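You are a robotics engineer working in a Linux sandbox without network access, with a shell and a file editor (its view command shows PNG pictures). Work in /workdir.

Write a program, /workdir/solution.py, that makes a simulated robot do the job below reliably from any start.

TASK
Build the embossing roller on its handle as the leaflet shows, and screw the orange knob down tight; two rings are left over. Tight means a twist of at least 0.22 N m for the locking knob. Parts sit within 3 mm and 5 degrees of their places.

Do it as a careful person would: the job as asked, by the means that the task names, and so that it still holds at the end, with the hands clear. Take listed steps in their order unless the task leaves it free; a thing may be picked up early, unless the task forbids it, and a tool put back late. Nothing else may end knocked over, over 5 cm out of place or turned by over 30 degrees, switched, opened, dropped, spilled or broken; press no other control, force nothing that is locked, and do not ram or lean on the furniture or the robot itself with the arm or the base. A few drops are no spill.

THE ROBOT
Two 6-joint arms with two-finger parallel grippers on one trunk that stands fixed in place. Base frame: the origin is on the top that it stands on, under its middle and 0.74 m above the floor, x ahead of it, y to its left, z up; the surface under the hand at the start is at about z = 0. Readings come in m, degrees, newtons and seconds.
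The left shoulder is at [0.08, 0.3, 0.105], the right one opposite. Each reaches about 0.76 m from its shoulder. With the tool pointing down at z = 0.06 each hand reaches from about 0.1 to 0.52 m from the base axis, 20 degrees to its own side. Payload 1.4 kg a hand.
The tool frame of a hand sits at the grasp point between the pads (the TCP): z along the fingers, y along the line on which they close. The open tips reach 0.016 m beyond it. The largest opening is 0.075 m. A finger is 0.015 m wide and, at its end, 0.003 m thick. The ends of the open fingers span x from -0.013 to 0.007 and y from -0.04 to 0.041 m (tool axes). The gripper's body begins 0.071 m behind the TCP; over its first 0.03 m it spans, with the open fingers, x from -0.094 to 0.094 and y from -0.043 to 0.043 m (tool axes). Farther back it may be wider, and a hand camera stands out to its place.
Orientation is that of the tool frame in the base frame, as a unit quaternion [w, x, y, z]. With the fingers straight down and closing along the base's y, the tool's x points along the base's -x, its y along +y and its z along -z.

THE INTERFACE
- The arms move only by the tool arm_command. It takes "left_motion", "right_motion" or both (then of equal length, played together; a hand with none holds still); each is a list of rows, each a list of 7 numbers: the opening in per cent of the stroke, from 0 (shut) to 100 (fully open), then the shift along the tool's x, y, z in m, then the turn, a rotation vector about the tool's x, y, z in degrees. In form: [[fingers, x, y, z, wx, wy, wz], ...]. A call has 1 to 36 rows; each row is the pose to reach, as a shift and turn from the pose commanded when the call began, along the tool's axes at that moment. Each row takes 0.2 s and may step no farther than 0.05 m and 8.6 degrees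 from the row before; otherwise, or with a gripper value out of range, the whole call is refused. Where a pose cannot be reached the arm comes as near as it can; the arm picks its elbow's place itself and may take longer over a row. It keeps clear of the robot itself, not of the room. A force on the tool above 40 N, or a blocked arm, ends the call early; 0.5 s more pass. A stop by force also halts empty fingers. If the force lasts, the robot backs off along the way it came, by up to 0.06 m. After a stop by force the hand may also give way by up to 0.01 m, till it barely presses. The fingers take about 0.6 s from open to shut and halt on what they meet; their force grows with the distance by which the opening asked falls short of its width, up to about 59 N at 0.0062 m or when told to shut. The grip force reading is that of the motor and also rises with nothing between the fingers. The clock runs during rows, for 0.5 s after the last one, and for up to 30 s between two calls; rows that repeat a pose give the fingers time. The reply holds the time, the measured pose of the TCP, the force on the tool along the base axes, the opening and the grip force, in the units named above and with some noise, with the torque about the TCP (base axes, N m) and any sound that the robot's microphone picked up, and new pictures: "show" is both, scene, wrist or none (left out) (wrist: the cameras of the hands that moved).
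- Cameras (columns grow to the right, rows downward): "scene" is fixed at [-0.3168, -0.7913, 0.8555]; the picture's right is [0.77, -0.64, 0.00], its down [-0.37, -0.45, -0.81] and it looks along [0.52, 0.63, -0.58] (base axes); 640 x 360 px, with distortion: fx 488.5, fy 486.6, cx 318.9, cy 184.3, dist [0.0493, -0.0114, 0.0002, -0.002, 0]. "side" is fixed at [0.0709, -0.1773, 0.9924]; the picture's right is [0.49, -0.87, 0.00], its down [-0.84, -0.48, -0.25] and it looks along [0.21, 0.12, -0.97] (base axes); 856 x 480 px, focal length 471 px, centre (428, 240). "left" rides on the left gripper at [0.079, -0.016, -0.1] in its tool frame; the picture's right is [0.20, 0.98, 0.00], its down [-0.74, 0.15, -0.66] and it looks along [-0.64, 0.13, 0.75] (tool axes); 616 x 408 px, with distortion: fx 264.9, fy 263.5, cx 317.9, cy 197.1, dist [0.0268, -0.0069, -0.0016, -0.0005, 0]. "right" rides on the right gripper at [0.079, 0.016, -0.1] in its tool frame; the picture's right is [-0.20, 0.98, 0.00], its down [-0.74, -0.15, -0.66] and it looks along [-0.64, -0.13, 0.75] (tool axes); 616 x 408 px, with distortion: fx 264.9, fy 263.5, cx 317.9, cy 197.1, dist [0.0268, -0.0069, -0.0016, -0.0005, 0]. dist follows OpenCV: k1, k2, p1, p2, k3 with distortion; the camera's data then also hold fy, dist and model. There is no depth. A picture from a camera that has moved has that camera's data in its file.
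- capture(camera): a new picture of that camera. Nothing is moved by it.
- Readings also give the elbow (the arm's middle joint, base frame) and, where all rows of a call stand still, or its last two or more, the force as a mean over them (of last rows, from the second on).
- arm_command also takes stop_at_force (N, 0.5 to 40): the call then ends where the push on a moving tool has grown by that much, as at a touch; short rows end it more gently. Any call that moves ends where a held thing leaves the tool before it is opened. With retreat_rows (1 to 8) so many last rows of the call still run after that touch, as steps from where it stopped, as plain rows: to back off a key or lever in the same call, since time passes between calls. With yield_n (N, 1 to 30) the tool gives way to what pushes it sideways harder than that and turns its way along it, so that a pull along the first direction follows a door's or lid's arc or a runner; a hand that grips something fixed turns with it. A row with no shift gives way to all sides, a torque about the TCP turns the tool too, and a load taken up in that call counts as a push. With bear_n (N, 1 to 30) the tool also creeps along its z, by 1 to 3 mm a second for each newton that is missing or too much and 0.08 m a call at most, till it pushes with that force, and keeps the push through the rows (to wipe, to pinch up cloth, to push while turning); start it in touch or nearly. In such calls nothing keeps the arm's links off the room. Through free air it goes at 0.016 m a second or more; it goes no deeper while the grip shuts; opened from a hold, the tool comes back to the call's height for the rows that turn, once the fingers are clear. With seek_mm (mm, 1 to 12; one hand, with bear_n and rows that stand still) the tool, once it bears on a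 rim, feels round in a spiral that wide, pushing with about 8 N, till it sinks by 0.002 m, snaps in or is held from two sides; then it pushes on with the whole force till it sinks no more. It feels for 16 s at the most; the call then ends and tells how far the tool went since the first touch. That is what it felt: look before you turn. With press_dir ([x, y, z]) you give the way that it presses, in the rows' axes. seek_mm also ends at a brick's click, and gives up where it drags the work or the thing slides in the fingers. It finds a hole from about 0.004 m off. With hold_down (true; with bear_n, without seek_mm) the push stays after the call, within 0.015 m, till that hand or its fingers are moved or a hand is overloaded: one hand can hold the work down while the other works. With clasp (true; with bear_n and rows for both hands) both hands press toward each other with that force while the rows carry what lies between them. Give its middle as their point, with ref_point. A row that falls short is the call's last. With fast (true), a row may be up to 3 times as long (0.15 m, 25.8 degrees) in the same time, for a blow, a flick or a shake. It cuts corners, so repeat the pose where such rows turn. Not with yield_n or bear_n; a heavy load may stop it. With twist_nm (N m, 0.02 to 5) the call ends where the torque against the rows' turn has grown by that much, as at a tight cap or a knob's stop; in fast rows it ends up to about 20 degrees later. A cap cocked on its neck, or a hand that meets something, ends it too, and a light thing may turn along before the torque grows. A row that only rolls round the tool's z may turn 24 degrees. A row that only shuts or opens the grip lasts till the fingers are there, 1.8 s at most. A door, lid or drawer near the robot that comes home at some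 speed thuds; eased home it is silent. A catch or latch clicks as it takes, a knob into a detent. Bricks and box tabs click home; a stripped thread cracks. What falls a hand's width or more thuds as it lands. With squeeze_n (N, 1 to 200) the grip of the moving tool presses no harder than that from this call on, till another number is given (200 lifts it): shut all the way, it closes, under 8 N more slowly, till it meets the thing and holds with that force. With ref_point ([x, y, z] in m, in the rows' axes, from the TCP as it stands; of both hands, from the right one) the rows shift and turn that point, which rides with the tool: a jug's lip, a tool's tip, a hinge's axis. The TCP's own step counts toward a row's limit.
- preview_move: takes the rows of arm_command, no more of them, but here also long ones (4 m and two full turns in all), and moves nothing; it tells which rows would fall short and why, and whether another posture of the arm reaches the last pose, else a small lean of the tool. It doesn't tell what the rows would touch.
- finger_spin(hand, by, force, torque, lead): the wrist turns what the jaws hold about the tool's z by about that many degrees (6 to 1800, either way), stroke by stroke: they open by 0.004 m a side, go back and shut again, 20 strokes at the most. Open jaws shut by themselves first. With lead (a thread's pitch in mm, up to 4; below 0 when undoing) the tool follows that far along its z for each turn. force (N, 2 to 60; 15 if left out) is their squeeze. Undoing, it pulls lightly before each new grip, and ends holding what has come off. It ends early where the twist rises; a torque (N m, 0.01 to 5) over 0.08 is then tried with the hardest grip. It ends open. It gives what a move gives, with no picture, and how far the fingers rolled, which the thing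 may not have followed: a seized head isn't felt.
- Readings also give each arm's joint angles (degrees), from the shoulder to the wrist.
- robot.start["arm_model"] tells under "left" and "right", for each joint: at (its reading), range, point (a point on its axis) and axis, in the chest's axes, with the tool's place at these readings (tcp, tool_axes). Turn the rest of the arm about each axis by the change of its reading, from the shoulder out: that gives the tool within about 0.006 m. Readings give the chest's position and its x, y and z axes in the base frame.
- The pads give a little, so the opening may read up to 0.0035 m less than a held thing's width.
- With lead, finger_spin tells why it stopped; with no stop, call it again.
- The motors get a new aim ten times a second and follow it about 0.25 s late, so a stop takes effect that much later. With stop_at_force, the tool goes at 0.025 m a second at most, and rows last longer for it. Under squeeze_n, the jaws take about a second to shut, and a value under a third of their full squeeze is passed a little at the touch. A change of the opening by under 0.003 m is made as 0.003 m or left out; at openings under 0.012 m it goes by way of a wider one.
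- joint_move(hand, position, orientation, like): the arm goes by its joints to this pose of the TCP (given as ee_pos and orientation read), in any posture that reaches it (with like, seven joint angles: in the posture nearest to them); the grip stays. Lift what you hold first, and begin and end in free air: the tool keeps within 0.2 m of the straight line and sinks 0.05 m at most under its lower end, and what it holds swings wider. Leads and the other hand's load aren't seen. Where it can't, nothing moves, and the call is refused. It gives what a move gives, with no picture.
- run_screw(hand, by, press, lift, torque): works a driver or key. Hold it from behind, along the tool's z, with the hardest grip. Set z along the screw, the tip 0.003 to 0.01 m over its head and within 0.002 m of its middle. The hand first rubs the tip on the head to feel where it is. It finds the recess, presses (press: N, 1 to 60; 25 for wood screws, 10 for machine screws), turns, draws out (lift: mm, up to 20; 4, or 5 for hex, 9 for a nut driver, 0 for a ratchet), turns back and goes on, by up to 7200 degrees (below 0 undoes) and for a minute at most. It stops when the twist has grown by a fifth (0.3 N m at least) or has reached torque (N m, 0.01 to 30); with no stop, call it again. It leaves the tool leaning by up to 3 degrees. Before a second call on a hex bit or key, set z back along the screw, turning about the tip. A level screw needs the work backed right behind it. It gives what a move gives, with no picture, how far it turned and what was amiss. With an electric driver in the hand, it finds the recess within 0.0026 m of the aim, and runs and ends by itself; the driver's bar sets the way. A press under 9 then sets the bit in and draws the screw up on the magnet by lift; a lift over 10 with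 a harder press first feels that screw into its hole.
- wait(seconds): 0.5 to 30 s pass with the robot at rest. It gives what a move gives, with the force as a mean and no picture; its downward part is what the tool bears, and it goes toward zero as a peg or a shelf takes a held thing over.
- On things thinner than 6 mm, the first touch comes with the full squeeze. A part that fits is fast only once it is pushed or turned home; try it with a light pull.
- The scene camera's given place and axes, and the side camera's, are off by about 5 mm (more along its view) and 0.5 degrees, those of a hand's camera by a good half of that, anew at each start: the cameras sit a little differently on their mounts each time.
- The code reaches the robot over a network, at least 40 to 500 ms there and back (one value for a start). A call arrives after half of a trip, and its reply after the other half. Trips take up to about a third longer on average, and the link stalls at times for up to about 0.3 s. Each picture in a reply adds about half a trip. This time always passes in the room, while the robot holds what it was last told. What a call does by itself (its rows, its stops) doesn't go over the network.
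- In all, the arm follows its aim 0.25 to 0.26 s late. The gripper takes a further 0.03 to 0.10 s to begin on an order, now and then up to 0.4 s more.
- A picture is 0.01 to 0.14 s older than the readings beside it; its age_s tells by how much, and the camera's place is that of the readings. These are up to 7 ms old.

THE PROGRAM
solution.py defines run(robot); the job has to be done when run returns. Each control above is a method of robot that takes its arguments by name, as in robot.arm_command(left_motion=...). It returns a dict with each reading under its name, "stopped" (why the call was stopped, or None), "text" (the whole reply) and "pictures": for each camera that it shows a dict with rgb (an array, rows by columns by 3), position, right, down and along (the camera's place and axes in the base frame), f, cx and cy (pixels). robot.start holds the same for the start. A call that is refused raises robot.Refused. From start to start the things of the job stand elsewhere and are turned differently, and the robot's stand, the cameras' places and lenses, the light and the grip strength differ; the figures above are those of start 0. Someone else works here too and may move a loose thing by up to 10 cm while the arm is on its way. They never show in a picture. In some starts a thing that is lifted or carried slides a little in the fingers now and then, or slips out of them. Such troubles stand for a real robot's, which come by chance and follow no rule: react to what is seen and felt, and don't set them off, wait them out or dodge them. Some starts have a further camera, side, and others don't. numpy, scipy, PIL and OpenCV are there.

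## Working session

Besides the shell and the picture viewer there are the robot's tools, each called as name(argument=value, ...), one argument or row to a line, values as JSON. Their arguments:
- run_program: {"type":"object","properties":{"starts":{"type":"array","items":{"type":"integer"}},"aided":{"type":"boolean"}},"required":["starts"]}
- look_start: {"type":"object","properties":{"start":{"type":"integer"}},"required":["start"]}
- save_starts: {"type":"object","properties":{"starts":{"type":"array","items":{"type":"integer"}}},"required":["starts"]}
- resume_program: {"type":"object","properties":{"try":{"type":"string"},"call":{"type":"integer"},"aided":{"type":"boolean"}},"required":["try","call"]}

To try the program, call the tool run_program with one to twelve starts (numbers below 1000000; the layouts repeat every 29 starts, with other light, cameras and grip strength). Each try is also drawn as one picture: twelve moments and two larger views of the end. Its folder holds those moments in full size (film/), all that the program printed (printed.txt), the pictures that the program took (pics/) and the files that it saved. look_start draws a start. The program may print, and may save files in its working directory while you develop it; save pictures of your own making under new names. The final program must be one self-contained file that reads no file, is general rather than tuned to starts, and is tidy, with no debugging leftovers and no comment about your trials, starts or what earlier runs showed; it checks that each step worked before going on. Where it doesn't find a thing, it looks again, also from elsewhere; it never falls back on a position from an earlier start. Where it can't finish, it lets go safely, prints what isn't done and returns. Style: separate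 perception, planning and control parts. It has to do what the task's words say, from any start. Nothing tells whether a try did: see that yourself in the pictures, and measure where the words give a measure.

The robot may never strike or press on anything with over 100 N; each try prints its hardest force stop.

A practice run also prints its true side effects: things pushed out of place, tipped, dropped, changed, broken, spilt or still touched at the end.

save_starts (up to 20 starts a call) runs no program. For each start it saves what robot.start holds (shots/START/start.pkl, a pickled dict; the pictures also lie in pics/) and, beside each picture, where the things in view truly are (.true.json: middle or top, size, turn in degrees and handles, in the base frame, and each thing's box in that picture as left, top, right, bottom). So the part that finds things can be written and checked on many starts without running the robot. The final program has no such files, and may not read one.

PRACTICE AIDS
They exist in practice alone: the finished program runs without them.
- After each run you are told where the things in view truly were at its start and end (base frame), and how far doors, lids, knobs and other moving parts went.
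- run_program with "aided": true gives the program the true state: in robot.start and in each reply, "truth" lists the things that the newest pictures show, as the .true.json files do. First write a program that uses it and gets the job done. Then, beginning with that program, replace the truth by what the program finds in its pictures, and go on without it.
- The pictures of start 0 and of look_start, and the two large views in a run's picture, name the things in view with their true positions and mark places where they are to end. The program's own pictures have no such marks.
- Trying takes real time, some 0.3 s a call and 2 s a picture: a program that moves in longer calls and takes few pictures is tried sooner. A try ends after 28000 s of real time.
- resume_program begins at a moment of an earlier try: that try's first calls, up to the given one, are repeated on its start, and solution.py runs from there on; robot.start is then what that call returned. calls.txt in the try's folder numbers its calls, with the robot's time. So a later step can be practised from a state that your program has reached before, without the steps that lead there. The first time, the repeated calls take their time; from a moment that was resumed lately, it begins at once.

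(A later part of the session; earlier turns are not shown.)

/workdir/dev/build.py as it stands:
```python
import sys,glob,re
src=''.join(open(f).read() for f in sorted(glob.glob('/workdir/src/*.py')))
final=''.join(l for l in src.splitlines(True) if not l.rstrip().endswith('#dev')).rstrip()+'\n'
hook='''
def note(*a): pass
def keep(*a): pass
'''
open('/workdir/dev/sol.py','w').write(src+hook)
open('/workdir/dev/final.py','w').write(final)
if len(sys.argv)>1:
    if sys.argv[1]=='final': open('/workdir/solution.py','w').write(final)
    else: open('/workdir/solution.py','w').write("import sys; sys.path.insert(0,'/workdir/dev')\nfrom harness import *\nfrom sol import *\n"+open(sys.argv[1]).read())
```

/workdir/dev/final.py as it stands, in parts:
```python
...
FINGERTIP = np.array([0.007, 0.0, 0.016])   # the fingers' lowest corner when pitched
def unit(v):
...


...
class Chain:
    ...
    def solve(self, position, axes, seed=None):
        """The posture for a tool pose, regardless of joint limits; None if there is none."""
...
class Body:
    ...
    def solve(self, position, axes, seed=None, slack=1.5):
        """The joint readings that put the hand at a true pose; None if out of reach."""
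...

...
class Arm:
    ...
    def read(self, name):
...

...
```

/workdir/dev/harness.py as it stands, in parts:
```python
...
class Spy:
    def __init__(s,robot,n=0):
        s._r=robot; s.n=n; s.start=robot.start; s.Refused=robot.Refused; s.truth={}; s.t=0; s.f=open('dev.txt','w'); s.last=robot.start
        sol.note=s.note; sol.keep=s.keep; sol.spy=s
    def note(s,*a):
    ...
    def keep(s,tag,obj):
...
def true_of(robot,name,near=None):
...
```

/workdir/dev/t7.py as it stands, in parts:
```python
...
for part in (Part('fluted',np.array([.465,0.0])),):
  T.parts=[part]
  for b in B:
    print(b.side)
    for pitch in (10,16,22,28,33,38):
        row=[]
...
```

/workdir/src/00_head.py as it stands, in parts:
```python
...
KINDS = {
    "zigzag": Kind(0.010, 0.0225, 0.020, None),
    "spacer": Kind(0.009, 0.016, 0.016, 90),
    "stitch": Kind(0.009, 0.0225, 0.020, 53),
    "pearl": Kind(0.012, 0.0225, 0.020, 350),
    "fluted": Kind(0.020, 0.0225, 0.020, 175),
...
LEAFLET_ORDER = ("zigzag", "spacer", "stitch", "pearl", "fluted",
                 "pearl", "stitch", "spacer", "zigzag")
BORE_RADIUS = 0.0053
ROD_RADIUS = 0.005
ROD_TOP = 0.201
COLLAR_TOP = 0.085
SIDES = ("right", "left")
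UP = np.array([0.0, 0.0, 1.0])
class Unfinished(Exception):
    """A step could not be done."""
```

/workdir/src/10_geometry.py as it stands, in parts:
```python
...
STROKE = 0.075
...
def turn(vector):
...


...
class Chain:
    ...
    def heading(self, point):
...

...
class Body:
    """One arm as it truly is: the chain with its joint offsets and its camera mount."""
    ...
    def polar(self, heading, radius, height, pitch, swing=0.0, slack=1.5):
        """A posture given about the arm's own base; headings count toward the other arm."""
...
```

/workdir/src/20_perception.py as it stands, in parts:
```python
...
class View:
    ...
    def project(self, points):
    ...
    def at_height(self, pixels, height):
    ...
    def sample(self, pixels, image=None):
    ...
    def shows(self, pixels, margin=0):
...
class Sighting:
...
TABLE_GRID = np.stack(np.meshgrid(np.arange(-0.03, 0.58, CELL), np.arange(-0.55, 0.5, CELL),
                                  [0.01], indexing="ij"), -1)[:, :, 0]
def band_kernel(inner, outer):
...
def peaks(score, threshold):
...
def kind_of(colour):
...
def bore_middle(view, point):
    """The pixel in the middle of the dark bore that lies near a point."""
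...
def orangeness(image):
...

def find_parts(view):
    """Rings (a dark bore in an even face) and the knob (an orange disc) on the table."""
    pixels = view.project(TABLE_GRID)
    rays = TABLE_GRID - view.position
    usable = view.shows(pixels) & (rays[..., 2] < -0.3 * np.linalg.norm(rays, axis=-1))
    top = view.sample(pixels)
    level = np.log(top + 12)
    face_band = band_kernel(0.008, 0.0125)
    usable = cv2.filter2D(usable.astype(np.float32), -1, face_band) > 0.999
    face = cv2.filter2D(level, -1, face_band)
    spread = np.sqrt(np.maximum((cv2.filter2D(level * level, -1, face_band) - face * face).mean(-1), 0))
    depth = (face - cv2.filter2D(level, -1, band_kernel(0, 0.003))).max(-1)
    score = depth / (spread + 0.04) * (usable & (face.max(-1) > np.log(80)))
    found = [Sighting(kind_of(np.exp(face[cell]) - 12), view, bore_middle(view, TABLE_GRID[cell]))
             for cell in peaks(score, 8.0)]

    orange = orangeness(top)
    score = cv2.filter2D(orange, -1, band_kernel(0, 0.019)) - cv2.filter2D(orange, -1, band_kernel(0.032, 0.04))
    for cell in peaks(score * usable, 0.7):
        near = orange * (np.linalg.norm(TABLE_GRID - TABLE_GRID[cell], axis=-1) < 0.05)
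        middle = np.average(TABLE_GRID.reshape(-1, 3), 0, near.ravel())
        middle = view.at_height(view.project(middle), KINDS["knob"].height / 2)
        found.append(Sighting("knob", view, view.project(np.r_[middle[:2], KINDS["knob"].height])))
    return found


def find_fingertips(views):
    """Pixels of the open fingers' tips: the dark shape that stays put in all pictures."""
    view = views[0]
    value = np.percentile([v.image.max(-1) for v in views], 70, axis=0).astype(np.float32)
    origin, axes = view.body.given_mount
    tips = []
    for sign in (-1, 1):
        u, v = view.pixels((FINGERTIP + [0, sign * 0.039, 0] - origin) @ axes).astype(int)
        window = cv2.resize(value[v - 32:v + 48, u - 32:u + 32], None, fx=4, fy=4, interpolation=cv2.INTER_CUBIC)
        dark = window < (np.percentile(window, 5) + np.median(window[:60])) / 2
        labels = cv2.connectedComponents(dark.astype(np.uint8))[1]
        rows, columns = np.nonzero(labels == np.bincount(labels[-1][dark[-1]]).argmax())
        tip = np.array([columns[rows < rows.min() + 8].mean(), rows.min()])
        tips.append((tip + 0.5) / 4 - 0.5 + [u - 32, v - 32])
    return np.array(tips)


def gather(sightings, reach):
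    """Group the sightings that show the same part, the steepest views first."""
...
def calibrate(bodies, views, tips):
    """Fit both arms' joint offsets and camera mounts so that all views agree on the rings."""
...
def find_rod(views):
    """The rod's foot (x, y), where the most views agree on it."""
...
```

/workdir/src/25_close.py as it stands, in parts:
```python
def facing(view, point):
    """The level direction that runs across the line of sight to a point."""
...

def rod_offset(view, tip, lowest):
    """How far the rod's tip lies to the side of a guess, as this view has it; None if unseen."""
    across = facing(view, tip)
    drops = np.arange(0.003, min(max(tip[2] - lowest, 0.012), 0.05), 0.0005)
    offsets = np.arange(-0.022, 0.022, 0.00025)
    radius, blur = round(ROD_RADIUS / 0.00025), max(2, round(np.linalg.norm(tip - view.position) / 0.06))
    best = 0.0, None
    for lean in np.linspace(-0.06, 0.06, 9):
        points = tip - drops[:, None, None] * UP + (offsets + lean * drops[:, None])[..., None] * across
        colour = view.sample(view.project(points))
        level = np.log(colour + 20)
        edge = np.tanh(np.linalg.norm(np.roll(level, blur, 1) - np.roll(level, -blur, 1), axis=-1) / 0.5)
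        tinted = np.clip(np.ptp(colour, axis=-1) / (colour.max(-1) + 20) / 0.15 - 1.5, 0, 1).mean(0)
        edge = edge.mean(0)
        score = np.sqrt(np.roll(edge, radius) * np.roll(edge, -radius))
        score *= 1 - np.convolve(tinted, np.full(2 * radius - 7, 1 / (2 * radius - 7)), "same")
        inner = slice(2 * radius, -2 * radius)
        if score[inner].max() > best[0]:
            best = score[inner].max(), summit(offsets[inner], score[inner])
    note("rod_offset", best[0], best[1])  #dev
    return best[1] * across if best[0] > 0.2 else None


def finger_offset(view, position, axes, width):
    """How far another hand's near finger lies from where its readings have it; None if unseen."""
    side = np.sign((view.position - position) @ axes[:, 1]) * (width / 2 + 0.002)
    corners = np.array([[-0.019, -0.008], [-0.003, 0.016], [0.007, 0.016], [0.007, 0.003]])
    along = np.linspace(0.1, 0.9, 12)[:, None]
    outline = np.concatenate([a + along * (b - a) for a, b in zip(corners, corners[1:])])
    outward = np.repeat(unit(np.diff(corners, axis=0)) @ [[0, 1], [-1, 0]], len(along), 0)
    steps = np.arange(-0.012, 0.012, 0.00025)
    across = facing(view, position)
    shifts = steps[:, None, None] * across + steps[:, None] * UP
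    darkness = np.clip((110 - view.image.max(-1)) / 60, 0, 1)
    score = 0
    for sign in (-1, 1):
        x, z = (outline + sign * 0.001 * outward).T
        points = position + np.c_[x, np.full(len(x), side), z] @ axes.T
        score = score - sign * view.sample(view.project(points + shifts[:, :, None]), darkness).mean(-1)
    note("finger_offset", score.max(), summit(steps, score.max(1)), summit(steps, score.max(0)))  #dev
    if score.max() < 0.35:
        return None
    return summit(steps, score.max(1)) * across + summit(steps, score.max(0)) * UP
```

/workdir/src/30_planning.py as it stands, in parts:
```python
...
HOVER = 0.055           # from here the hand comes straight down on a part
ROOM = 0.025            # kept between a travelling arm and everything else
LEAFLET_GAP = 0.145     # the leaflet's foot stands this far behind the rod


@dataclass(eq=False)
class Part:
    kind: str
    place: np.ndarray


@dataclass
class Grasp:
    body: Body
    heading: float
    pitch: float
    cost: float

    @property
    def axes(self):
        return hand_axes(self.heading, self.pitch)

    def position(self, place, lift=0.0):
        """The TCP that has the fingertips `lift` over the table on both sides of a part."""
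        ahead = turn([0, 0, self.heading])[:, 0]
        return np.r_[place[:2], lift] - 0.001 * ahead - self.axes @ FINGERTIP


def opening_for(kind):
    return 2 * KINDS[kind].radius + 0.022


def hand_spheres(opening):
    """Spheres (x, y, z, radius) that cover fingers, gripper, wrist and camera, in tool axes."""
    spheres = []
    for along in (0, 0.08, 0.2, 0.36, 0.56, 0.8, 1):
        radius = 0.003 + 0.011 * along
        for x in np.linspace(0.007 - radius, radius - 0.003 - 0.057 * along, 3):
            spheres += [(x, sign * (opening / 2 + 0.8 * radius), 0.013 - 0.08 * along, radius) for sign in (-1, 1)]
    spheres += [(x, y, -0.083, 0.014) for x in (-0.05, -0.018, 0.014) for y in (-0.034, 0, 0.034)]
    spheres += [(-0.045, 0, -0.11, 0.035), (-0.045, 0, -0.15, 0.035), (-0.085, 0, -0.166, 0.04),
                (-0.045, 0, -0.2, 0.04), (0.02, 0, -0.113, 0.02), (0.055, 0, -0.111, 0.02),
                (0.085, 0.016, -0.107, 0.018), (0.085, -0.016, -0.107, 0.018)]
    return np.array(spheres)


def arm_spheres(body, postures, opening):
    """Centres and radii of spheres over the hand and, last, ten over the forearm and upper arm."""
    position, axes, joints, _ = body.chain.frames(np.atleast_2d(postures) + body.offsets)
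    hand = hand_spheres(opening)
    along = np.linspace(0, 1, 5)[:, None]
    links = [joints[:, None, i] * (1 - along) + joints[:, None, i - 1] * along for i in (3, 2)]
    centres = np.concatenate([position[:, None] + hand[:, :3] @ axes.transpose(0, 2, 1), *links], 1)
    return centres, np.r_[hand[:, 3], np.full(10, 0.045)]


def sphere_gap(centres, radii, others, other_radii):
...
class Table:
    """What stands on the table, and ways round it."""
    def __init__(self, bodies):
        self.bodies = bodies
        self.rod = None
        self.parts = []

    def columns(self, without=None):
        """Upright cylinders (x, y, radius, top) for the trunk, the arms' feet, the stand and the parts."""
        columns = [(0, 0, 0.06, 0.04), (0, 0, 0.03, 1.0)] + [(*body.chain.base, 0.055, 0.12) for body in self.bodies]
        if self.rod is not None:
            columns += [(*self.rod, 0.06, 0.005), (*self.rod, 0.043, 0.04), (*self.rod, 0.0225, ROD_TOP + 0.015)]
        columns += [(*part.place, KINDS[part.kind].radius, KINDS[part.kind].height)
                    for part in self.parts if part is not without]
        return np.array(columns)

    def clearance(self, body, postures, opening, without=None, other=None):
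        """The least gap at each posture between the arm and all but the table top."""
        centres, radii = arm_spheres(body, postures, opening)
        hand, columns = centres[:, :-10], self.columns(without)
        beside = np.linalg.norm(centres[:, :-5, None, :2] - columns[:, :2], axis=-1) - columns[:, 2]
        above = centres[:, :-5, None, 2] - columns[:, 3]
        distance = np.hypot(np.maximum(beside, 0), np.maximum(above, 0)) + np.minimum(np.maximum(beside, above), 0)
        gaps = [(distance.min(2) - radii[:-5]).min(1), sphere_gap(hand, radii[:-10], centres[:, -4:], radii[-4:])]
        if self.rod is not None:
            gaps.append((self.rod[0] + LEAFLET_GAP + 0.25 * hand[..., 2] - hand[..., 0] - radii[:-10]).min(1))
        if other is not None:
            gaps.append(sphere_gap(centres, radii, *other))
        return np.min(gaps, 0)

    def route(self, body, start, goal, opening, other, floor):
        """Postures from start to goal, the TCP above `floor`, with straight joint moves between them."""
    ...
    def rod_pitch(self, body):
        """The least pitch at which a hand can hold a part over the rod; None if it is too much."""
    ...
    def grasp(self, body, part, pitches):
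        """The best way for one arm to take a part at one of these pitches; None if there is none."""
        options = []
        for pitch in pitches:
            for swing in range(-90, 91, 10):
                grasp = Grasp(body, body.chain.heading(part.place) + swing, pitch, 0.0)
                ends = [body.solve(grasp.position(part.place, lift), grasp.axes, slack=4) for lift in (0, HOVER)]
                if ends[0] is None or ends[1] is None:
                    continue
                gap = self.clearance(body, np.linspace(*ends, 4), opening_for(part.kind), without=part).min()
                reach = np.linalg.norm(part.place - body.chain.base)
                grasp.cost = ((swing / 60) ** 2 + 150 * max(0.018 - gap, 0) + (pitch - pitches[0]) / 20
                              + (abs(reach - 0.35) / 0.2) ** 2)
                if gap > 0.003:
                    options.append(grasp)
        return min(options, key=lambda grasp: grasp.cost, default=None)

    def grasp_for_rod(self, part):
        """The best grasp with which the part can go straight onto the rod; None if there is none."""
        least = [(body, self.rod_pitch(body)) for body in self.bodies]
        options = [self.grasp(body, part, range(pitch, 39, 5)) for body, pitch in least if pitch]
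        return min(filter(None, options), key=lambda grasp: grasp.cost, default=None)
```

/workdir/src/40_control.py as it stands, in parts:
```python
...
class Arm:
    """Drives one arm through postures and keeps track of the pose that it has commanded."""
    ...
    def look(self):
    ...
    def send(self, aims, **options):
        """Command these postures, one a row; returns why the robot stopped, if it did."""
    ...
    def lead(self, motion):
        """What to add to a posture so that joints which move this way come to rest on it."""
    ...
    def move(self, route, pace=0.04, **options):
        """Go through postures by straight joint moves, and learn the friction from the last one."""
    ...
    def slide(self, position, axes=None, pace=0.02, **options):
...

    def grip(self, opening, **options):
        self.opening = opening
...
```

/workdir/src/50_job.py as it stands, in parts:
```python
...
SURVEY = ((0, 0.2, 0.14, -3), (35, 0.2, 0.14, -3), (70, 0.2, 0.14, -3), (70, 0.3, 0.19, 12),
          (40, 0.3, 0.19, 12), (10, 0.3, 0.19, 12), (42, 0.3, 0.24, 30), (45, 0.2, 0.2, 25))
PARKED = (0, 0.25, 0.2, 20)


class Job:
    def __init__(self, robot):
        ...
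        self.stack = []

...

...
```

```bash
cd /workdir && python3 - <<'EOF'
import re
def sub(p,a,b):
    s=open(p).read(); assert s.count(a)==1,(p,a,s.count(a)); open(p,'w').write(s.replace(a,b))
def between(p,a,b,new):
    s=open(p).read(); i=s.index(a); j=s.index(b,i); open(p,'w').write(s[:i]+new+s[j:])
sub('src/00_head.py','BORE_RADIUS = 0.0053\nROD_RADIUS = 0.005','ROD_RADIUS = 0.0046')
P='src/20_perception.py'
between(P,'def find_parts(view)','def find_fingertips','''def knob_middle(view, point):
    """The pixel in the middle of the knob's top, from its outline round a point."""
    knob = KINDS["knob"]
    angle = np.linspace(0, 2 * np.pi, 32)
    rim = 0.96 * knob.radius * np.c_[np.cos(angle), np.sin(angle), 0 * angle]
    orange, hidden = orangeness(view.image), view.image.max(-1) < 60
    for margin in (25, 15, 9, 5, 5):
        outline = view.project(point + np.r_[rim, rim - knob.height * UP]).astype(np.float32)
        shape = np.zeros(orange.shape, np.uint8)
        cv2.fillConvexPoly(shape, np.int32(16 * cv2.convexHull(outline)), 255, cv2.LINE_AA, 4)
        seen = np.argwhere(orange * cv2.dilate(shape, np.ones((margin, margin))) > 128)
        expected = np.argwhere((shape > 128) & ~hidden)
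        if min(len(seen), len(expected)) < 50:
            break
        point = view.at_height(view.project(point) + (seen.mean(0) - expected.mean(0))[::-1], point[2])
    return view.project(point)


def find_parts(view, grid=TABLE_GRID):
    """Rings (a dark bore in an even face) and the knob (an orange disc) on a level grid."""
    pixels = view.project(grid)
    usable = view.shows(pixels) & (unit(grid - view.position)[..., 2] < -0.15) & (grid[0, 0, 2] > view.position[2] - 0.1)
    usable |= view.shows(pixels) & (unit(grid - view.position)[..., 2] < -0.3)
    top = view.sample(pixels)
    level = np.log(top + 12)
    face_band = band_kernel(0.008, 0.0125)
    usable = cv2.filter2D(usable.astype(np.float32), -1, face_band) > 0.999
    face = cv2.filter2D(level, -1, face_band)
    spread = np.sqrt(np.maximum((cv2.filter2D(level * level, -1, face_band) - face * face).mean(-1), 0))
    depth = (face - cv2.filter2D(level, -1, band_kernel(0, 0.003))).max(-1)
    score = depth / (spread + 0.04) * (usable & (face.max(-1) > np.log(80)))
    found = [Sighting(kind_of(np.exp(face[cell]) - 12), view, bore_middle(view, grid[cell]))
             for cell in peaks(score, 8.0)]

    orange = orangeness(top)
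    score = cv2.filter2D(orange, -1, band_kernel(0, 0.019)) - cv2.filter2D(orange, -1, band_kernel(0.032, 0.04))
    for cell in peaks(score * usable, 0.7):
        middle = view.at_height(pixels[cell], KINDS["knob"].height / 2)
        found.append(Sighting("knob", view, knob_middle(view, np.r_[middle[:2], KINDS["knob"].height])))
    return found


''')
sub(P,'''    usable = view.shows(pixels) & (unit(grid - view.position)[..., 2] < -0.15) & (grid[0, 0, 2] > view.position[2] - 0.1)
    usable |= view.shows(pixels) & (unit(grid - view.position)[..., 2] < -0.3)
''','''    usable = view.shows(pixels) & (unit(grid - view.position)[..., 2] < -0.3)
''')
sub(P,'def find_parts(view, grid=TABLE_GRID):\n    """Rings (a dark bore in an even face) and the knob (an orange disc) on a level grid."""\n    pixels = view.project(grid)\n','def find_parts(view):\n    """Rings (a dark bore in an even face) and the knob (an orange disc) on the table."""\n    grid = TABLE_GRID\n    pixels = view.project(grid)\n')
C='src/25_close.py'
sub(C,'[[-0.019, -0.008], [-0.003, 0.016]','[[-0.0255, -0.008], [-0.004, 0.016]')
sub(C,'def rod_offset','''def top_middle(view, kind, guess):
    """The middle of a part's top, at the height of a guess that is a few millimetres off."""
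    pixel = knob_middle(view, guess) if kind == "knob" else bore_middle(view, guess)
    return view.at_height(pixel, guess[2])


def rod_offset''')
Q='src/30_planning.py'
between(Q,'def hand_spheres','def arm_spheres','''def hand_spheres(opening):
    """Spheres (x, y, z, radius) that cover fingers, gripper, wrist and camera, in tool axes."""
    spheres = []
    for z, front, thickness in ((0.013, -0.006, 0.003), (0.005, -0.014, 0.004), (-0.005, -0.025, 0.006),
                                (-0.017, -0.038, 0.009), (-0.031, -0.055, 0.016), (-0.052, -0.097, 0.0235)):
        radius = max(thickness / 2, 0.003)
        for x in np.linspace(0.007 - radius, front + radius, 2 + int(-front / 0.02)):
            spheres += [(x, sign * (opening / 2 + thickness - radius), z, radius) for sign in (-1, 1)]
    spheres += [(x, y, -0.074, 0.014) for x in (-0.081, -0.057, -0.033, -0.008) for y in (-0.029, 0, 0.029)]
    spheres += [(-0.045, 0, -0.11, 0.035), (-0.045, 0, -0.15, 0.035), (-0.085, 0, -0.166, 0.04),
                (-0.045, 0, -0.2, 0.04), (0.02, 0, -0.113, 0.02), (0.055, 0, -0.111, 0.02),
                (0.085, 0.016, -0.107, 0.018), (0.085, -0.016, -0.107, 0.018)]
    return np.array(spheres)


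''')
between(Q,'    def columns','        if other is not None','''    @property
    def stack_top(self):
        return COLLAR_TOP + sum(KINDS[kind].height for kind in self.stack)

    def columns(self, without=None):
        """Upright cylinders (x, y, radius, bottom, top): trunk, arms' feet, stand, handle and parts."""
        columns = [(0, 0, 0.06, 0, 0.04), (0, 0, 0.03, 0, 1.0)]
        columns += [(*body.chain.base, 0.055, 0, 0.12) for body in self.bodies]
        columns += [(*self.rod, *shape) for shape in ((0.055, 0, 0.005), (0.04, 0, 0.036), (0.016, 0, COLLAR_TOP),
                                                      (0.007, 0, ROD_TOP))]
        if self.stack:
            columns.append((*self.rod, 0.0235, COLLAR_TOP, self.stack_top))
        columns += [(*part.place, KINDS[part.kind].radius, 0, KINDS[part.kind].height)
                    for part in self.parts if part is not without]
        return np.array(columns)

    def clearance(self, body, postures, opening, without=None, other=None):
        """The least gap at each posture between the arm and all but the table top."""
        centres, radii = arm_spheres(body, postures, opening)
        hand, columns = centres[:, :-10], self.columns(without)
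        beside = np.linalg.norm(centres[:, :-5, None, :2] - columns[:, :2], axis=-1) - columns[:, 2]
        above = np.maximum(centres[:, :-5, None, 2] - columns[:, 4], columns[:, 3] - centres[:, :-5, None, 2])
        distance = np.hypot(np.maximum(beside, 0), np.maximum(above, 0)) + np.minimum(np.maximum(beside, above), 0)
        before_leaflet = self.rod[0] + LEAFLET_GAP + LEAFLET_LEAN * hand[..., 2] - hand[..., 0]
        gaps = [(distance.min(2) - radii[:-5]).min(1), (before_leaflet - radii[:-10]).min(1),
                sphere_gap(hand, radii[:-10], centres[:, -4:], radii[-4:])]
''')
sub(Q,'        self.parts = []\n','        self.parts = []\n        self.stack = []\n')
sub(Q,"behind the rod\n","behind the rod\nLEAFLET_LEAN = 0.5\n")
sub(Q,'+ 0.022\n','+ 0.02\n')
sub(Q,'''- self.axes @ FINGERTIP
''','''- self.axes @ FINGERTIP

    def posture(self, place, lift, slack=1.5):
        return self.body.solve(self.position(place, lift), self.axes, slack=slack)
''')
sub(Q,'[body.solve(grasp.position(part.place, lift), grasp.axes, slack=4) for','[grasp.posture(part.place, lift, slack=4) for')
EOF
python3 dev/build.py; sed -i 's/  T.parts=\[part\]/  T.parts=[part]; T.stack=list(LEAFLET_ORDER[:int(sys.argv[1])])/; s/(10,16,22,28,33,38)/(16,22,28,38)/' dev/t7.py; python3 dev/t7.py 0;  python3 dev/t7.py 9
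```

```text
right
16    --       --       --      -5/  5  -25/ 10   -7/ 13   13/ 14    5/ 13   -2/ 10   -4/  5    --       --       --   
22    --       --      11/ 10   -2/ 19  -16/ 25   -3/ 29   10/ 30    5/ 29   -2/ 25   -4/ 19   -4/ 10    --       --   
28    --       2/  0   -1/ 17  -13/ 29  -19/ 37  -13/ 41   -2/ 43    2/ 41   -3/ 37   -4/ 29   -4/ 17   -4/  0    --   
38    --      -2/  6   -2/ 28  -20/ 43  -34/ 54  -22/ 60   -2/ 62   -2/ 60   -5/ 54   -4/ 43   -4/ 28   -4/  6    --   
left
16    --       --       --      -4/  5   -4/ 10   -2/ 13    6/ 14   12/ 13   -9/ 10  -25/  5    --       --       --   
22    --       --      -4/ 10   -4/ 19   -4/ 25   -2/ 29    5/ 30   10/ 29   -4/ 25  -15/ 19   -1/ 10    --       --   
28    --      -4/  0   -4/ 17   -4/ 29   -4/ 37   -2/ 41    3/ 43   -3/ 41  -14/ 37  -19/ 29  -12/ 17   -1/  1    --   
38    --      -3/  6   -4/ 28   -4/ 43   -4/ 54   -5/ 60   -2/ 62   -3/ 60  -23/ 54  -34/ 43  -19/ 28   -3/  6    --   
right
16    --       --       --     -21/  5  -42/ 10  -24/ 13   -3/ 14    5/ 13   -2/ 10   -4/  5    --       --       --   
22    --       --      -2/ 10  -17/ 19  -32/ 25  -19/ 29   -3/ 30    5/ 29   -2/ 25   -4/ 19   -4/ 10    --       --   
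28    --       1/  0   -4/ 17  -21/ 29  -36/ 37  -23/ 41   -5/ 43    1/ 41   -4/ 37   -4/ 29   -4/ 17   -4/  0    --   
38    --      -9/  6  -17/ 28  -32/ 43  -40/ 54  -33/ 60  -18/ 62   -8/ 60   -9/ 54   -4/ 43   -4/ 28   -4/  6    --   
left
16    --       --       --      -4/  5   -4/ 10   -2/ 13    6/ 14   -4/ 13  -25/ 10  -41/  5    --       --       --   
22    --       --      -4/ 10   -4/ 19   -4/ 25   -2/ 29    5/ 30   -4/ 29  -21/ 25  -32/ 19  -16/ 10    --       --   
28    --      -8/  0   -4/ 17   -4/ 29   -4/ 37   -4/ 41    1/ 43   -5/ 41  -24/ 37  -36/ 29  -20/ 17   -4/  1    --   
38    --      -7/  6   -4/ 28   -4/ 43   -4/ 54   -9/ 60   -8/ 62  -19/ 60  -34/ 54  -40/ 43  -31/ 28  -16/  6    --   
```

```bash
cd /workdir && cat > dev/ed.py <<'EOF'
def sub(p,a,b):
    p='/workdir/src/'+p; s=open(p).read(); assert s.count(a)==1,(p,a,s.count(a)); open(p,'w').write(s.replace(a,b))
def between(p,a,b,new):
    p='/workdir/src/'+p; s=open(p).read(); i=s.index(a); j=s.index(b,i) if b else len(s); open(p,'w').write(s[:i]+new+s[j:])
H,G,P,C,Q,A,J='00_head.py','10_geometry.py','20_perception.py','25_close.py','30_planning.py','40_control.py','50_job.py'
EOF
cd dev && python3 - <<'EOF'
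from ed import *
between(Q,'        columns += [(*self.rod, *shape)','        if self.stack','''        columns += [(self.rod[0], self.rod[1] + y, 0.036, 0, 0.005) for y in (-0.017, 0.017)]
        columns += [(*self.rod, radius, 0, top) for radius, top in ((0.037, 0.036), (0.016, COLLAR_TOP), (0.007, ROD_TOP))]
''')
between(Q,'    def grasp_for_rod',None,'''    def grasp_for_rod(self, part):
        """The best grasp with which the part can go straight onto the rod; None if there is none."""
        least = [(body, self.rod_pitch(body)) for body in self.bodies]
        options = [self.grasp(body, part, range(pitch, 39, 5)) for body, pitch in least if pitch]
        return min(filter(None, options), key=lambda grasp: grasp.cost, default=None)

    def any_grasp(self, part):
        options = [self.grasp(body, part, (28, 22, 16, 10)) for body in self.bodies]
        return min(filter(None, options), key=lambda grasp: grasp.cost, default=None)

    def free_spot(self, body, pitch, kind):
        """An open place before the stand for this hand to set a part down, and how it reaches there."""
        spots = [self.rod + radius * turn([0, 0, angle])[:2, 0]
                 for radius in (0.12, 0.15, 0.18, 0.21) for angle in range(100, 261, 10)]

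        def room(spot):
            columns = self.columns()
            return min(np.min(np.linalg.norm(columns[:, :2] - spot, axis=1) - columns[:, 2]), 0.075)

        for spot in sorted(spots, key=room, reverse=True)[:25]:
            part = Part(kind, spot)
            grasp = self.grasp(body, part, [pitch])
            if grasp and grasp.cost < 2 and self.grasp_for_rod(part):
                return part, grasp
        raise Unfinished("no room to set a part down")


''')
sub(Q,'(pitch - pitches[0]) / 20','abs(pitch - pitches[0]) / 20')
sub(Q,'if gap > 0.003:','if gap > 0.005:')
between(A,'    def grip(',None,'''    def shifted(self, aim, shift):
        position, axes = self.body.pose(aim)
        posture = self.body.solve(position + shift, axes, aim, 0.0)
        if posture is None:
            raise Unfinished(f"the {self.side} hand can't reach that far")
        return posture

    def correct(self, shift):
        """Shift the hand finely: every joint backs off and comes in from one side, so its lag repeats."""
        aim = self.shifted(self.aim, shift)
        upward = np.sign(aim - self.shifted(aim, -0.01 * UP))
        away = aim + np.r_[1.2, upward[1:4] * [3.3, 6.0, 3.5], 2.5, 2.5]
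        away = np.clip(away, *(self.body.chain.limits + [0.3, -0.3]).T)
        self.send([*np.linspace(self.aim, away, 4)[1:], away, *np.linspace(away, aim, 8)[1:], aim])

    def sink(self, depth, give):
        """Go down in small steps; True if something holds the hand up by more than `give`."""
        height = self.pose[0][2]
        for lower in np.linspace(0, depth, int(np.ceil(depth / 0.003)) + 1)[1:]:
            self.send([self.shifted(self.aim, -UP * depth / np.ceil(depth / 0.003))] * 2)
            note("sink", lower * 1e3, (self.pose[0][2] - height + lower) * 1e3, self.read("ft_force"))  #dev
            if self.pose[0][2] - (height - lower) > give:
                return True
        return False

    def relax(self):
        """Stop pressing, and stay."""
        self.send([self.q + 0.6 * self.lead(self.aim - self.q)] * 2)

    def grip(self, opening, **options):
        self.opening = opening
        self.send([self.aim] * 2, **options)
        return self.width

    @property
    def width(self):
        return float(self.read("gripper_width"))


''')
between(J,'class Job',None,'''@dataclass
class Hold:
    """A part in a hand."""
    arm: Arm
    kind: str
    pitch: float
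    width: float
    top: np.ndarray     # the middle of the part's top, in tool axes

    def foot(self):
        position, axes = self.arm.pose
        return position + axes @ self.top - KINDS[self.kind].height * UP

    @property
    def lost(self):
        return self.arm.width < self.width - 0.012

    def slid(self, view):
        """How far the part has moved in the fingers, across the line of sight."""
        position, axes = self.arm.pose
        expected = position + axes @ self.top
        seen = top_middle(view, self.kind, expected)
        return np.linalg.norm(np.cross(seen - expected, unit(expected - view.position)))


class Job:
    def __init__(self, robot):
        self.arms = [Arm(robot, Body(robot.start, side)) for side in SIDES]
        self.table = Table([arm.body for arm in self.arms])

    def arm_of(self, body):
        return next(arm for arm in self.arms if arm.body is body)

    def other(self, arm):
        return next(other for other in self.arms if other is not arm)

    # ------------------------------------------------------------ getting about

    def travel(self, arm, goal):
        opening = max(arm.opening, 0.045)
        if arm.move(self.table.route(arm.body, arm.q, goal, opening, self.other(arm).spheres(), 0.07)):
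            note("travel stopped")  #dev
            pass

    def park(self, arm):
        goal = arm.body.polar(*PARKED)
        if np.abs(arm.q - goal).max() > 5:
            self.travel(arm, goal)

    # ------------------------------------------------------------------ looking

    def survey(self):
        views = []
        for arm in self.arms:
            for pose in SURVEY:
                arm.move([arm.body.polar(*pose)])
                views.append(arm.look())
            arm.move([arm.body.polar(*PARKED)])
        tips = {arm.side: find_fingertips([view for view in views if view.body is arm.body]) for arm in self.arms}
        calibrate(self.table.bodies, views, tips)
        keep("survey", views)  #dev
        self.table.rod = find_rod(views)
        if self.table.rod is None:
            raise Unfinished("the handle's rod is not to be seen")
        self.chart(views)

    def sightings(self, view):
        return [s for s in find_parts(view) if s.point[0] < self.table.rod[0] + LEAFLET_GAP]

    def chart(self, views):
        groups = gather([s for view in views for s in self.sightings(view)], 0.02)
        self.table.parts = [Part(group[0].kind, group[0].point[:2]) for group in groups]
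        note("parts", [(p.kind, p.place.round(3).tolist()) for p in self.table.parts])  #dev

    def look_round(self):
        views = []
        for arm in self.arms:
            self.park(self.other(arm))
            for pose in SURVEY:
                self.travel(arm, arm.body.polar(*pose))
                views.append(arm.look())
        self.chart(views)

    def notice(self, view, wanted):
        """Bring the chart up to date with a picture; True if the wanted part is in it."""
        seen = False
        for sighting in self.sightings(view):
            if sighting.steepness < 0.4:
                continue
            place = sighting.point[:2]
            known = [part for part in self.table.parts
                     if part.kind == sighting.kind and np.linalg.norm(part.place - place) < 0.03]
            if not known:
                note("new part", sighting.kind, place)  #dev
                self.table.parts.append(Part(sighting.kind, place))
            elif wanted in known:
                wanted.place, seen = place, True
        return seen

    # ------------------------------------------------------- taking and setting

    def touch_table(self, arm, grasp, place):
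        arm.slide(grasp.position(place, 0.005), grasp.axes)
        arm.sink(0.018, 0.003)
        arm.relax()

    def rise(self, arm, height=HOVER):
        arm.slide(arm.pose[0] + height * UP)

    def between_fingers(self, arm, kind, place):
        """The middle of a part's top in tool axes, while the fingertips rest on the table."""
        view = arm.look()
        keep("low_" + kind, view)  #dev
        position, axes = arm.pose
        level = (position + axes @ FINGERTIP)[2] + KINDS[kind].height
        return axes.T @ (top_middle(view, kind, np.r_[place, level]) - position)

    def pick(self, part, grasp):
        """Take a part from the table; None if it has to be looked for or planned anew."""
        arm, kind = self.arm_of(grasp.body), part.kind
        note("pick", kind, part.place, arm.side, grasp.heading - arm.body.chain.heading(part.place), grasp.pitch, grasp.cost)  #dev
        self.park(self.other(arm))
        arm.opening = opening_for(kind)
        self.travel(arm, grasp.posture(part.place, HOVER))
        for lift in (0.03, None):
            planned, view = part.place, arm.look()
            keep("hover_" + kind, view)  #dev
            seen = self.notice(view, part)
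            note("seen", seen, (part.place - planned) * 1e3)  #dev
            if not seen or np.linalg.norm(part.place - planned) > 0.012:
                if not seen:
                    self.table.parts.remove(part)
                arm.slide(grasp.position(planned, HOVER))
                return None
            if lift:
                arm.slide(grasp.position(part.place, lift), grasp.axes)
        aim = part.place
        for _ in range(4):
            self.touch_table(arm, grasp, aim)
            position, axes = arm.pose
            part.place = (position + axes @ self.between_fingers(arm, kind, part.place))[:2]
            miss = grasp.position(part.place)[:2] - position[:2]
            note("touch z", (position[2] - grasp.position(part.place)[2]) * 1e3, "miss", miss @ turn([0, 0, grasp.heading])[:2, :2] * 1e3)  #dev
            if np.all(np.abs(miss @ turn([0, 0, grasp.heading])[:2, :2]) < [0.0025, 0.005]):
                break
            aim = aim + miss
            self.rise(arm, 0.02)
        width = arm.grip(0, squeeze_n=40)
        middle = position + axes @ FINGERTIP
        top = self.between_fingers(arm, kind, middle[:2] + 0.001 * turn([0, 0, grasp.heading])[:2, 0])
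        note("width", width, "top", top * 1e3, "ahead", (axes @ (top - FINGERTIP)) @ turn([0, 0, grasp.heading]) * 1e3)  #dev
        if abs(width - 2 * KINDS[kind].radius + 0.001) > 0.004:
            arm.grip(opening_for(kind))
            self.rise(arm)
            return None
        self.table.parts.remove(part)
        self.rise(arm)
        return Hold(arm, kind, grasp.pitch, width, top)

    def set_down(self, hold):
        arm = hold.arm
        part, grasp = self.table.free_spot(arm.body, hold.pitch, hold.kind)
        note("set down", part)  #dev
        self.park(self.other(arm))
        self.travel(arm, grasp.posture(part.place, HOVER))
        arm.slide(grasp.position(part.place, 0.012), grasp.axes)
        arm.sink(0.024, 0.003)
        arm.relax()
        arm.grip(opening_for(hold.kind))
        self.rise(arm)
        self.table.parts.append(part)

    def bring_out(self, part):
        """Move a part that can't go straight onto the rod to an open place."""
        grasp = self.table.any_grasp(part)
        if grasp is None:
            raise Unfinished(f"the {part.kind} lies where no hand can take it")
        hold = self.pick(part, grasp)
        if hold:
            self.set_down(hold)

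    def free_the_back(self):
        """Bring out the parts that the growing roller would hem in."""
        built = Table(self.table.bodies)
        built.rod, built.parts, built.stack = self.table.rod, self.table.parts, LEAFLET_ORDER
        for part in list(self.table.parts):
            if part.kind != "rope" and np.linalg.norm(part.place - built.rod) < 0.13:
                grasp = built.grasp_for_rod(part)
                if grasp is None or grasp.cost > 2.5:
                    self.bring_out(part)

    def fetch(self, kind):
        for _ in range(10):
            parts = [part for part in self.table.parts if part.kind == kind]
            options = [(grasp, part) for part in parts if (grasp := self.table.grasp_for_rod(part))]
            if options:
                grasp, part = min(options, key=lambda option: option[0].cost)
                hold = self.pick(part, grasp)
                if hold:
                    return hold
            elif parts:
                self.bring_out(parts[0])
            else:
                self.look_round()
        raise Unfinished(f"no {kind} could be taken from the table")

    # ------------------------------------------------------------- onto the rod

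    def over_rod(self, hold):
        """Bring the part over the rod and the other hand's camera to its side."""
        arm, helper, rod = hold.arm, self.other(hold.arm), self.table.rod
        grasp = Grasp(arm.body, arm.body.chain.heading(rod), hold.pitch, 0.0)
        self.travel(arm, grasp.posture(rod, ROD_TOP + 0.025))
        if hold.lost:
            return
        watch = Grasp(helper.body, grasp.heading + np.sign(arm.body.chain.base[1]) * 90, 30, 0.0)
        helper.opening = STROKE
        self.travel(helper, watch.posture(rod - 0.14 * turn([0, 0, watch.heading])[:2, 0], 0.18))
        arm.slide(grasp.position(rod, ROD_TOP + GAP + 0.003), grasp.axes, pace=0.01)
        arm.correct(np.zeros(3))

    def misalignment(self, hold):
        """The shift that brings the part's bore over the rod's tip; None if the part has slid."""
        arm, tip = hold.arm, np.r_[self.table.rod, ROD_TOP]
        own, side = arm.look(), self.other(arm).look()
        keep("own_" + hold.kind, (own, side, hold.top, hold.width, tip, self.table.stack_top))  #dev
        note("slid", hold.slid(own) * 1e3, "width", arm.width)  #dev
        if hold.lost or hold.slid(own) > 0.0012:
            return None
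        offsets = [rod_offset(view, tip, self.table.stack_top + 0.003) for view in (own, side)]
        finger = finger_offset(side, *arm.pose, hold.width)
        foot = hold.foot()
        across = [facing(view, tip) for view in (own, side)]
        misses = [(tip - foot) @ direction for direction in across]
        if offsets[0] is not None:
            misses[0] += offsets[0] @ across[0]
        if offsets[1] is not None and finger is not None:
            misses[1] += (offsets[1] - finger) @ across[1]
        shift = np.linalg.solve([*across, UP], [*misses, ROD_TOP + GAP - foot[2]])
        note("shift", shift * 1e3, "true", spy_truth(hold.kind))  #dev
        return shift

    def seat(self, hold, depth):
        """Centre the part on the rod and lower it; True once it has gone `depth` below the tip."""
        arm = hold.arm
        self.over_rod(hold)
        ahead = turn([0, 0, arm.body.chain.heading(self.table.rod)])[:, 0]
        for trial in (0, 0.0025, -0.0025, 0.005, -0.005):
            for _ in range(6):
                shift = None if hold.lost else self.misalignment(hold)
                if shift is None:
                    return False
                shift += trial * ahead
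                if np.linalg.norm(shift[:2]) < 0.0012 and abs(shift[2]) < 0.004:
                    break
                arm.correct(shift)
            start = arm.aim
            arm.send([*np.linspace(start, arm.shifted(start, -UP * (hold.foot()[2] - ROD_TOP - 0.005)), 4)[1:]])
            if not arm.sink(hold.foot()[2] - ROD_TOP + depth, 0.006):
                return True
            note("BLOCKED", hold.foot())  #dev
            arm.send([*np.linspace(arm.aim, start, 5)[1:]])
            arm.correct(np.zeros(3))
        return False

    def withdraw(self, arm):
        position, axes = arm.pose
        arm.slide(position - 0.07 * unit(axes[:, 2] * [1, 1, 0]) + 0.01 * UP)

    def mount(self, kind):
        for _ in range(6):
            hold = self.fetch(kind)
            arm = hold.arm
            if self.seat(hold, 0.012):
                drop = hold.foot()[2] - max(self.table.stack_top + 0.003, ROD_TOP - 0.07)
                if drop > 0:
                    arm.send([arm.shifted(arm.aim, -UP * d) for d in np.linspace(0, drop, int(drop / 0.004) + 2)[1:]])
                keep("down_" + kind, arm.look())  #dev
                arm.grip(opening_for(kind))
                self.withdraw(arm)
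                self.table.stack.append(kind)
                keep("after_" + kind, arm.look())  #dev
                note("MOUNTED", kind, spy_truth(kind))  #dev
                return
            note("NOT SEATED", "lost" if hold.lost else "slid")  #dev
            if hold.lost:
                arm.grip(opening_for(kind))
            else:
                self.rise(arm, 0.012)
                self.set_down(hold)
        raise Unfinished(f"the {kind} ring would not go onto the rod")


''')
sub(J,'PARKED = (0, 0.25, 0.2, 20)\n','PARKED = (0, 0.25, 0.2, 20)\nGAP = 0.012     # between a part and the rod\'s tip while they are lined up\n')
EOF
python3 - <<'EOF'
s=open('/workdir/dev/build.py').read().replace("def keep(*a): pass\n","def keep(*a): pass\ndef spy_truth(*a): pass\n"); open('/workdir/dev/build.py','w').write(s)
s=open('/workdir/dev/harness.py').read().replace("sol.spy=s","sol.spy=s; sol.spy_truth=lambda k:(true_of(s,k,[.38,0,.25]),true_of(s,'handle'))")
s+='''
def ck(robot,x): pickle.dump(x,open('ck_%d.pkl'%robot.n,'wb')); robot.note('CHECKPOINT')
'''
open('/workdir/dev/harness.py','w').write(s)
EOF
cat > e4.py <<'EOF'
def run(robot):
    robot=Spy(robot); note=robot.note
    try:
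        J=Job(robot); J.survey(); ck(robot,J)
        J.free_the_back()
        for kind in LEAFLET_ORDER: J.mount(kind); ck(robot,J)
        hold=J.fetch('knob'); J.over_rod(hold); ck(robot,(J,hold)); J.misalignment(hold)
    except Exception: note(traceback.format_exc())
EOF
python3 build.py e4.py
```

```text
(no output)
```

run_program(
  starts=[0],
  aided=true,
)

```text
start 0: the program ran to its end; ended at 978 s after 531 calls; force stops 0; side effects: roller knob is still touched; picture: runs/012_start0/film.png
truly, at the start (base frame, m): zigzag ring middle [0.362, -0.143, 0.005], turned 32.0 degrees; spacer ring middle [0.261, 0.094, 0.005], turned 97.0 degrees; stitch ring middle [0.242, -0.246, 0.005], turned -2.0 degrees; pearl ring middle [0.436, 0.278, 0.006], turned -29.0 degrees; fluted ring middle [0.478, 0.118, 0.01], turned 127.0 degrees; pearl ring middle [0.129, -0.121, 0.006], turned 123.0 degrees; stitch ring middle [0.352, 0.097, 0.005], turned -166.0 degrees; spacer ring middle [0.44, -0.106, 0.005], turned 146.0 degrees; zigzag ring middle [0.29, 0.235, 0.005], turned -5.0 degrees; locking knob middle [0.297, 0.004, 0.012], turned -50.0 degrees; rope ring middle [0.445, -0.224, 0.006], turned 63.0 degrees; l-letter tile middle [0.404, 0.396, 0.011], turned -97.0 degrees; rope ring middle [0.449, 0.197, 0.006], turned 100.0 degrees; y-letter tile middle [0.338, 0.396, 0.011], turned 179.0 degrees; y-letter tile middle [0.464, 0.393, 0.011], turned 98.0 degrees; i-letter tile middle [0.4, 0.448, 0.011], turned 178.0 degrees
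truly, at the end (base frame, m): zigzag ring middle [0.385, -0.01, 0.092], turned 43.0 degrees; spacer ring middle [0.385, -0.01, 0.101], turned 100.0 degrees; stitch ring middle [0.385, -0.01, 0.163], turned 65.0 degrees; pearl ring middle [0.385, -0.01, 0.121], turned -68.0 degrees; fluted ring middle [0.386, -0.01, 0.137], turned 107.0 degrees; pearl ring middle [0.385, -0.009, 0.153], turned 159.0 degrees; stitch ring middle [0.386, -0.01, 0.11], turned -163.0 degrees; spacer ring middle [0.385, -0.01, 0.172], turned 159.0 degrees; zigzag ring middle [0.385, -0.009, 0.182], turned -35.0 degrees; locking knob middle [0.387, -0.018, 0.22], turned -72.0 degrees; roller handle middle [0.385, -0.01, 0.103], turned -90.0 degrees; rope ring middle [0.445, -0.224, 0.006], turned 63.0 degrees; leaflet middle [0.629, 0.023, 0.133], turned -89.0 degrees; rope ring middle [0.449, 0.197, 0.006], turned 100.0 degrees
```

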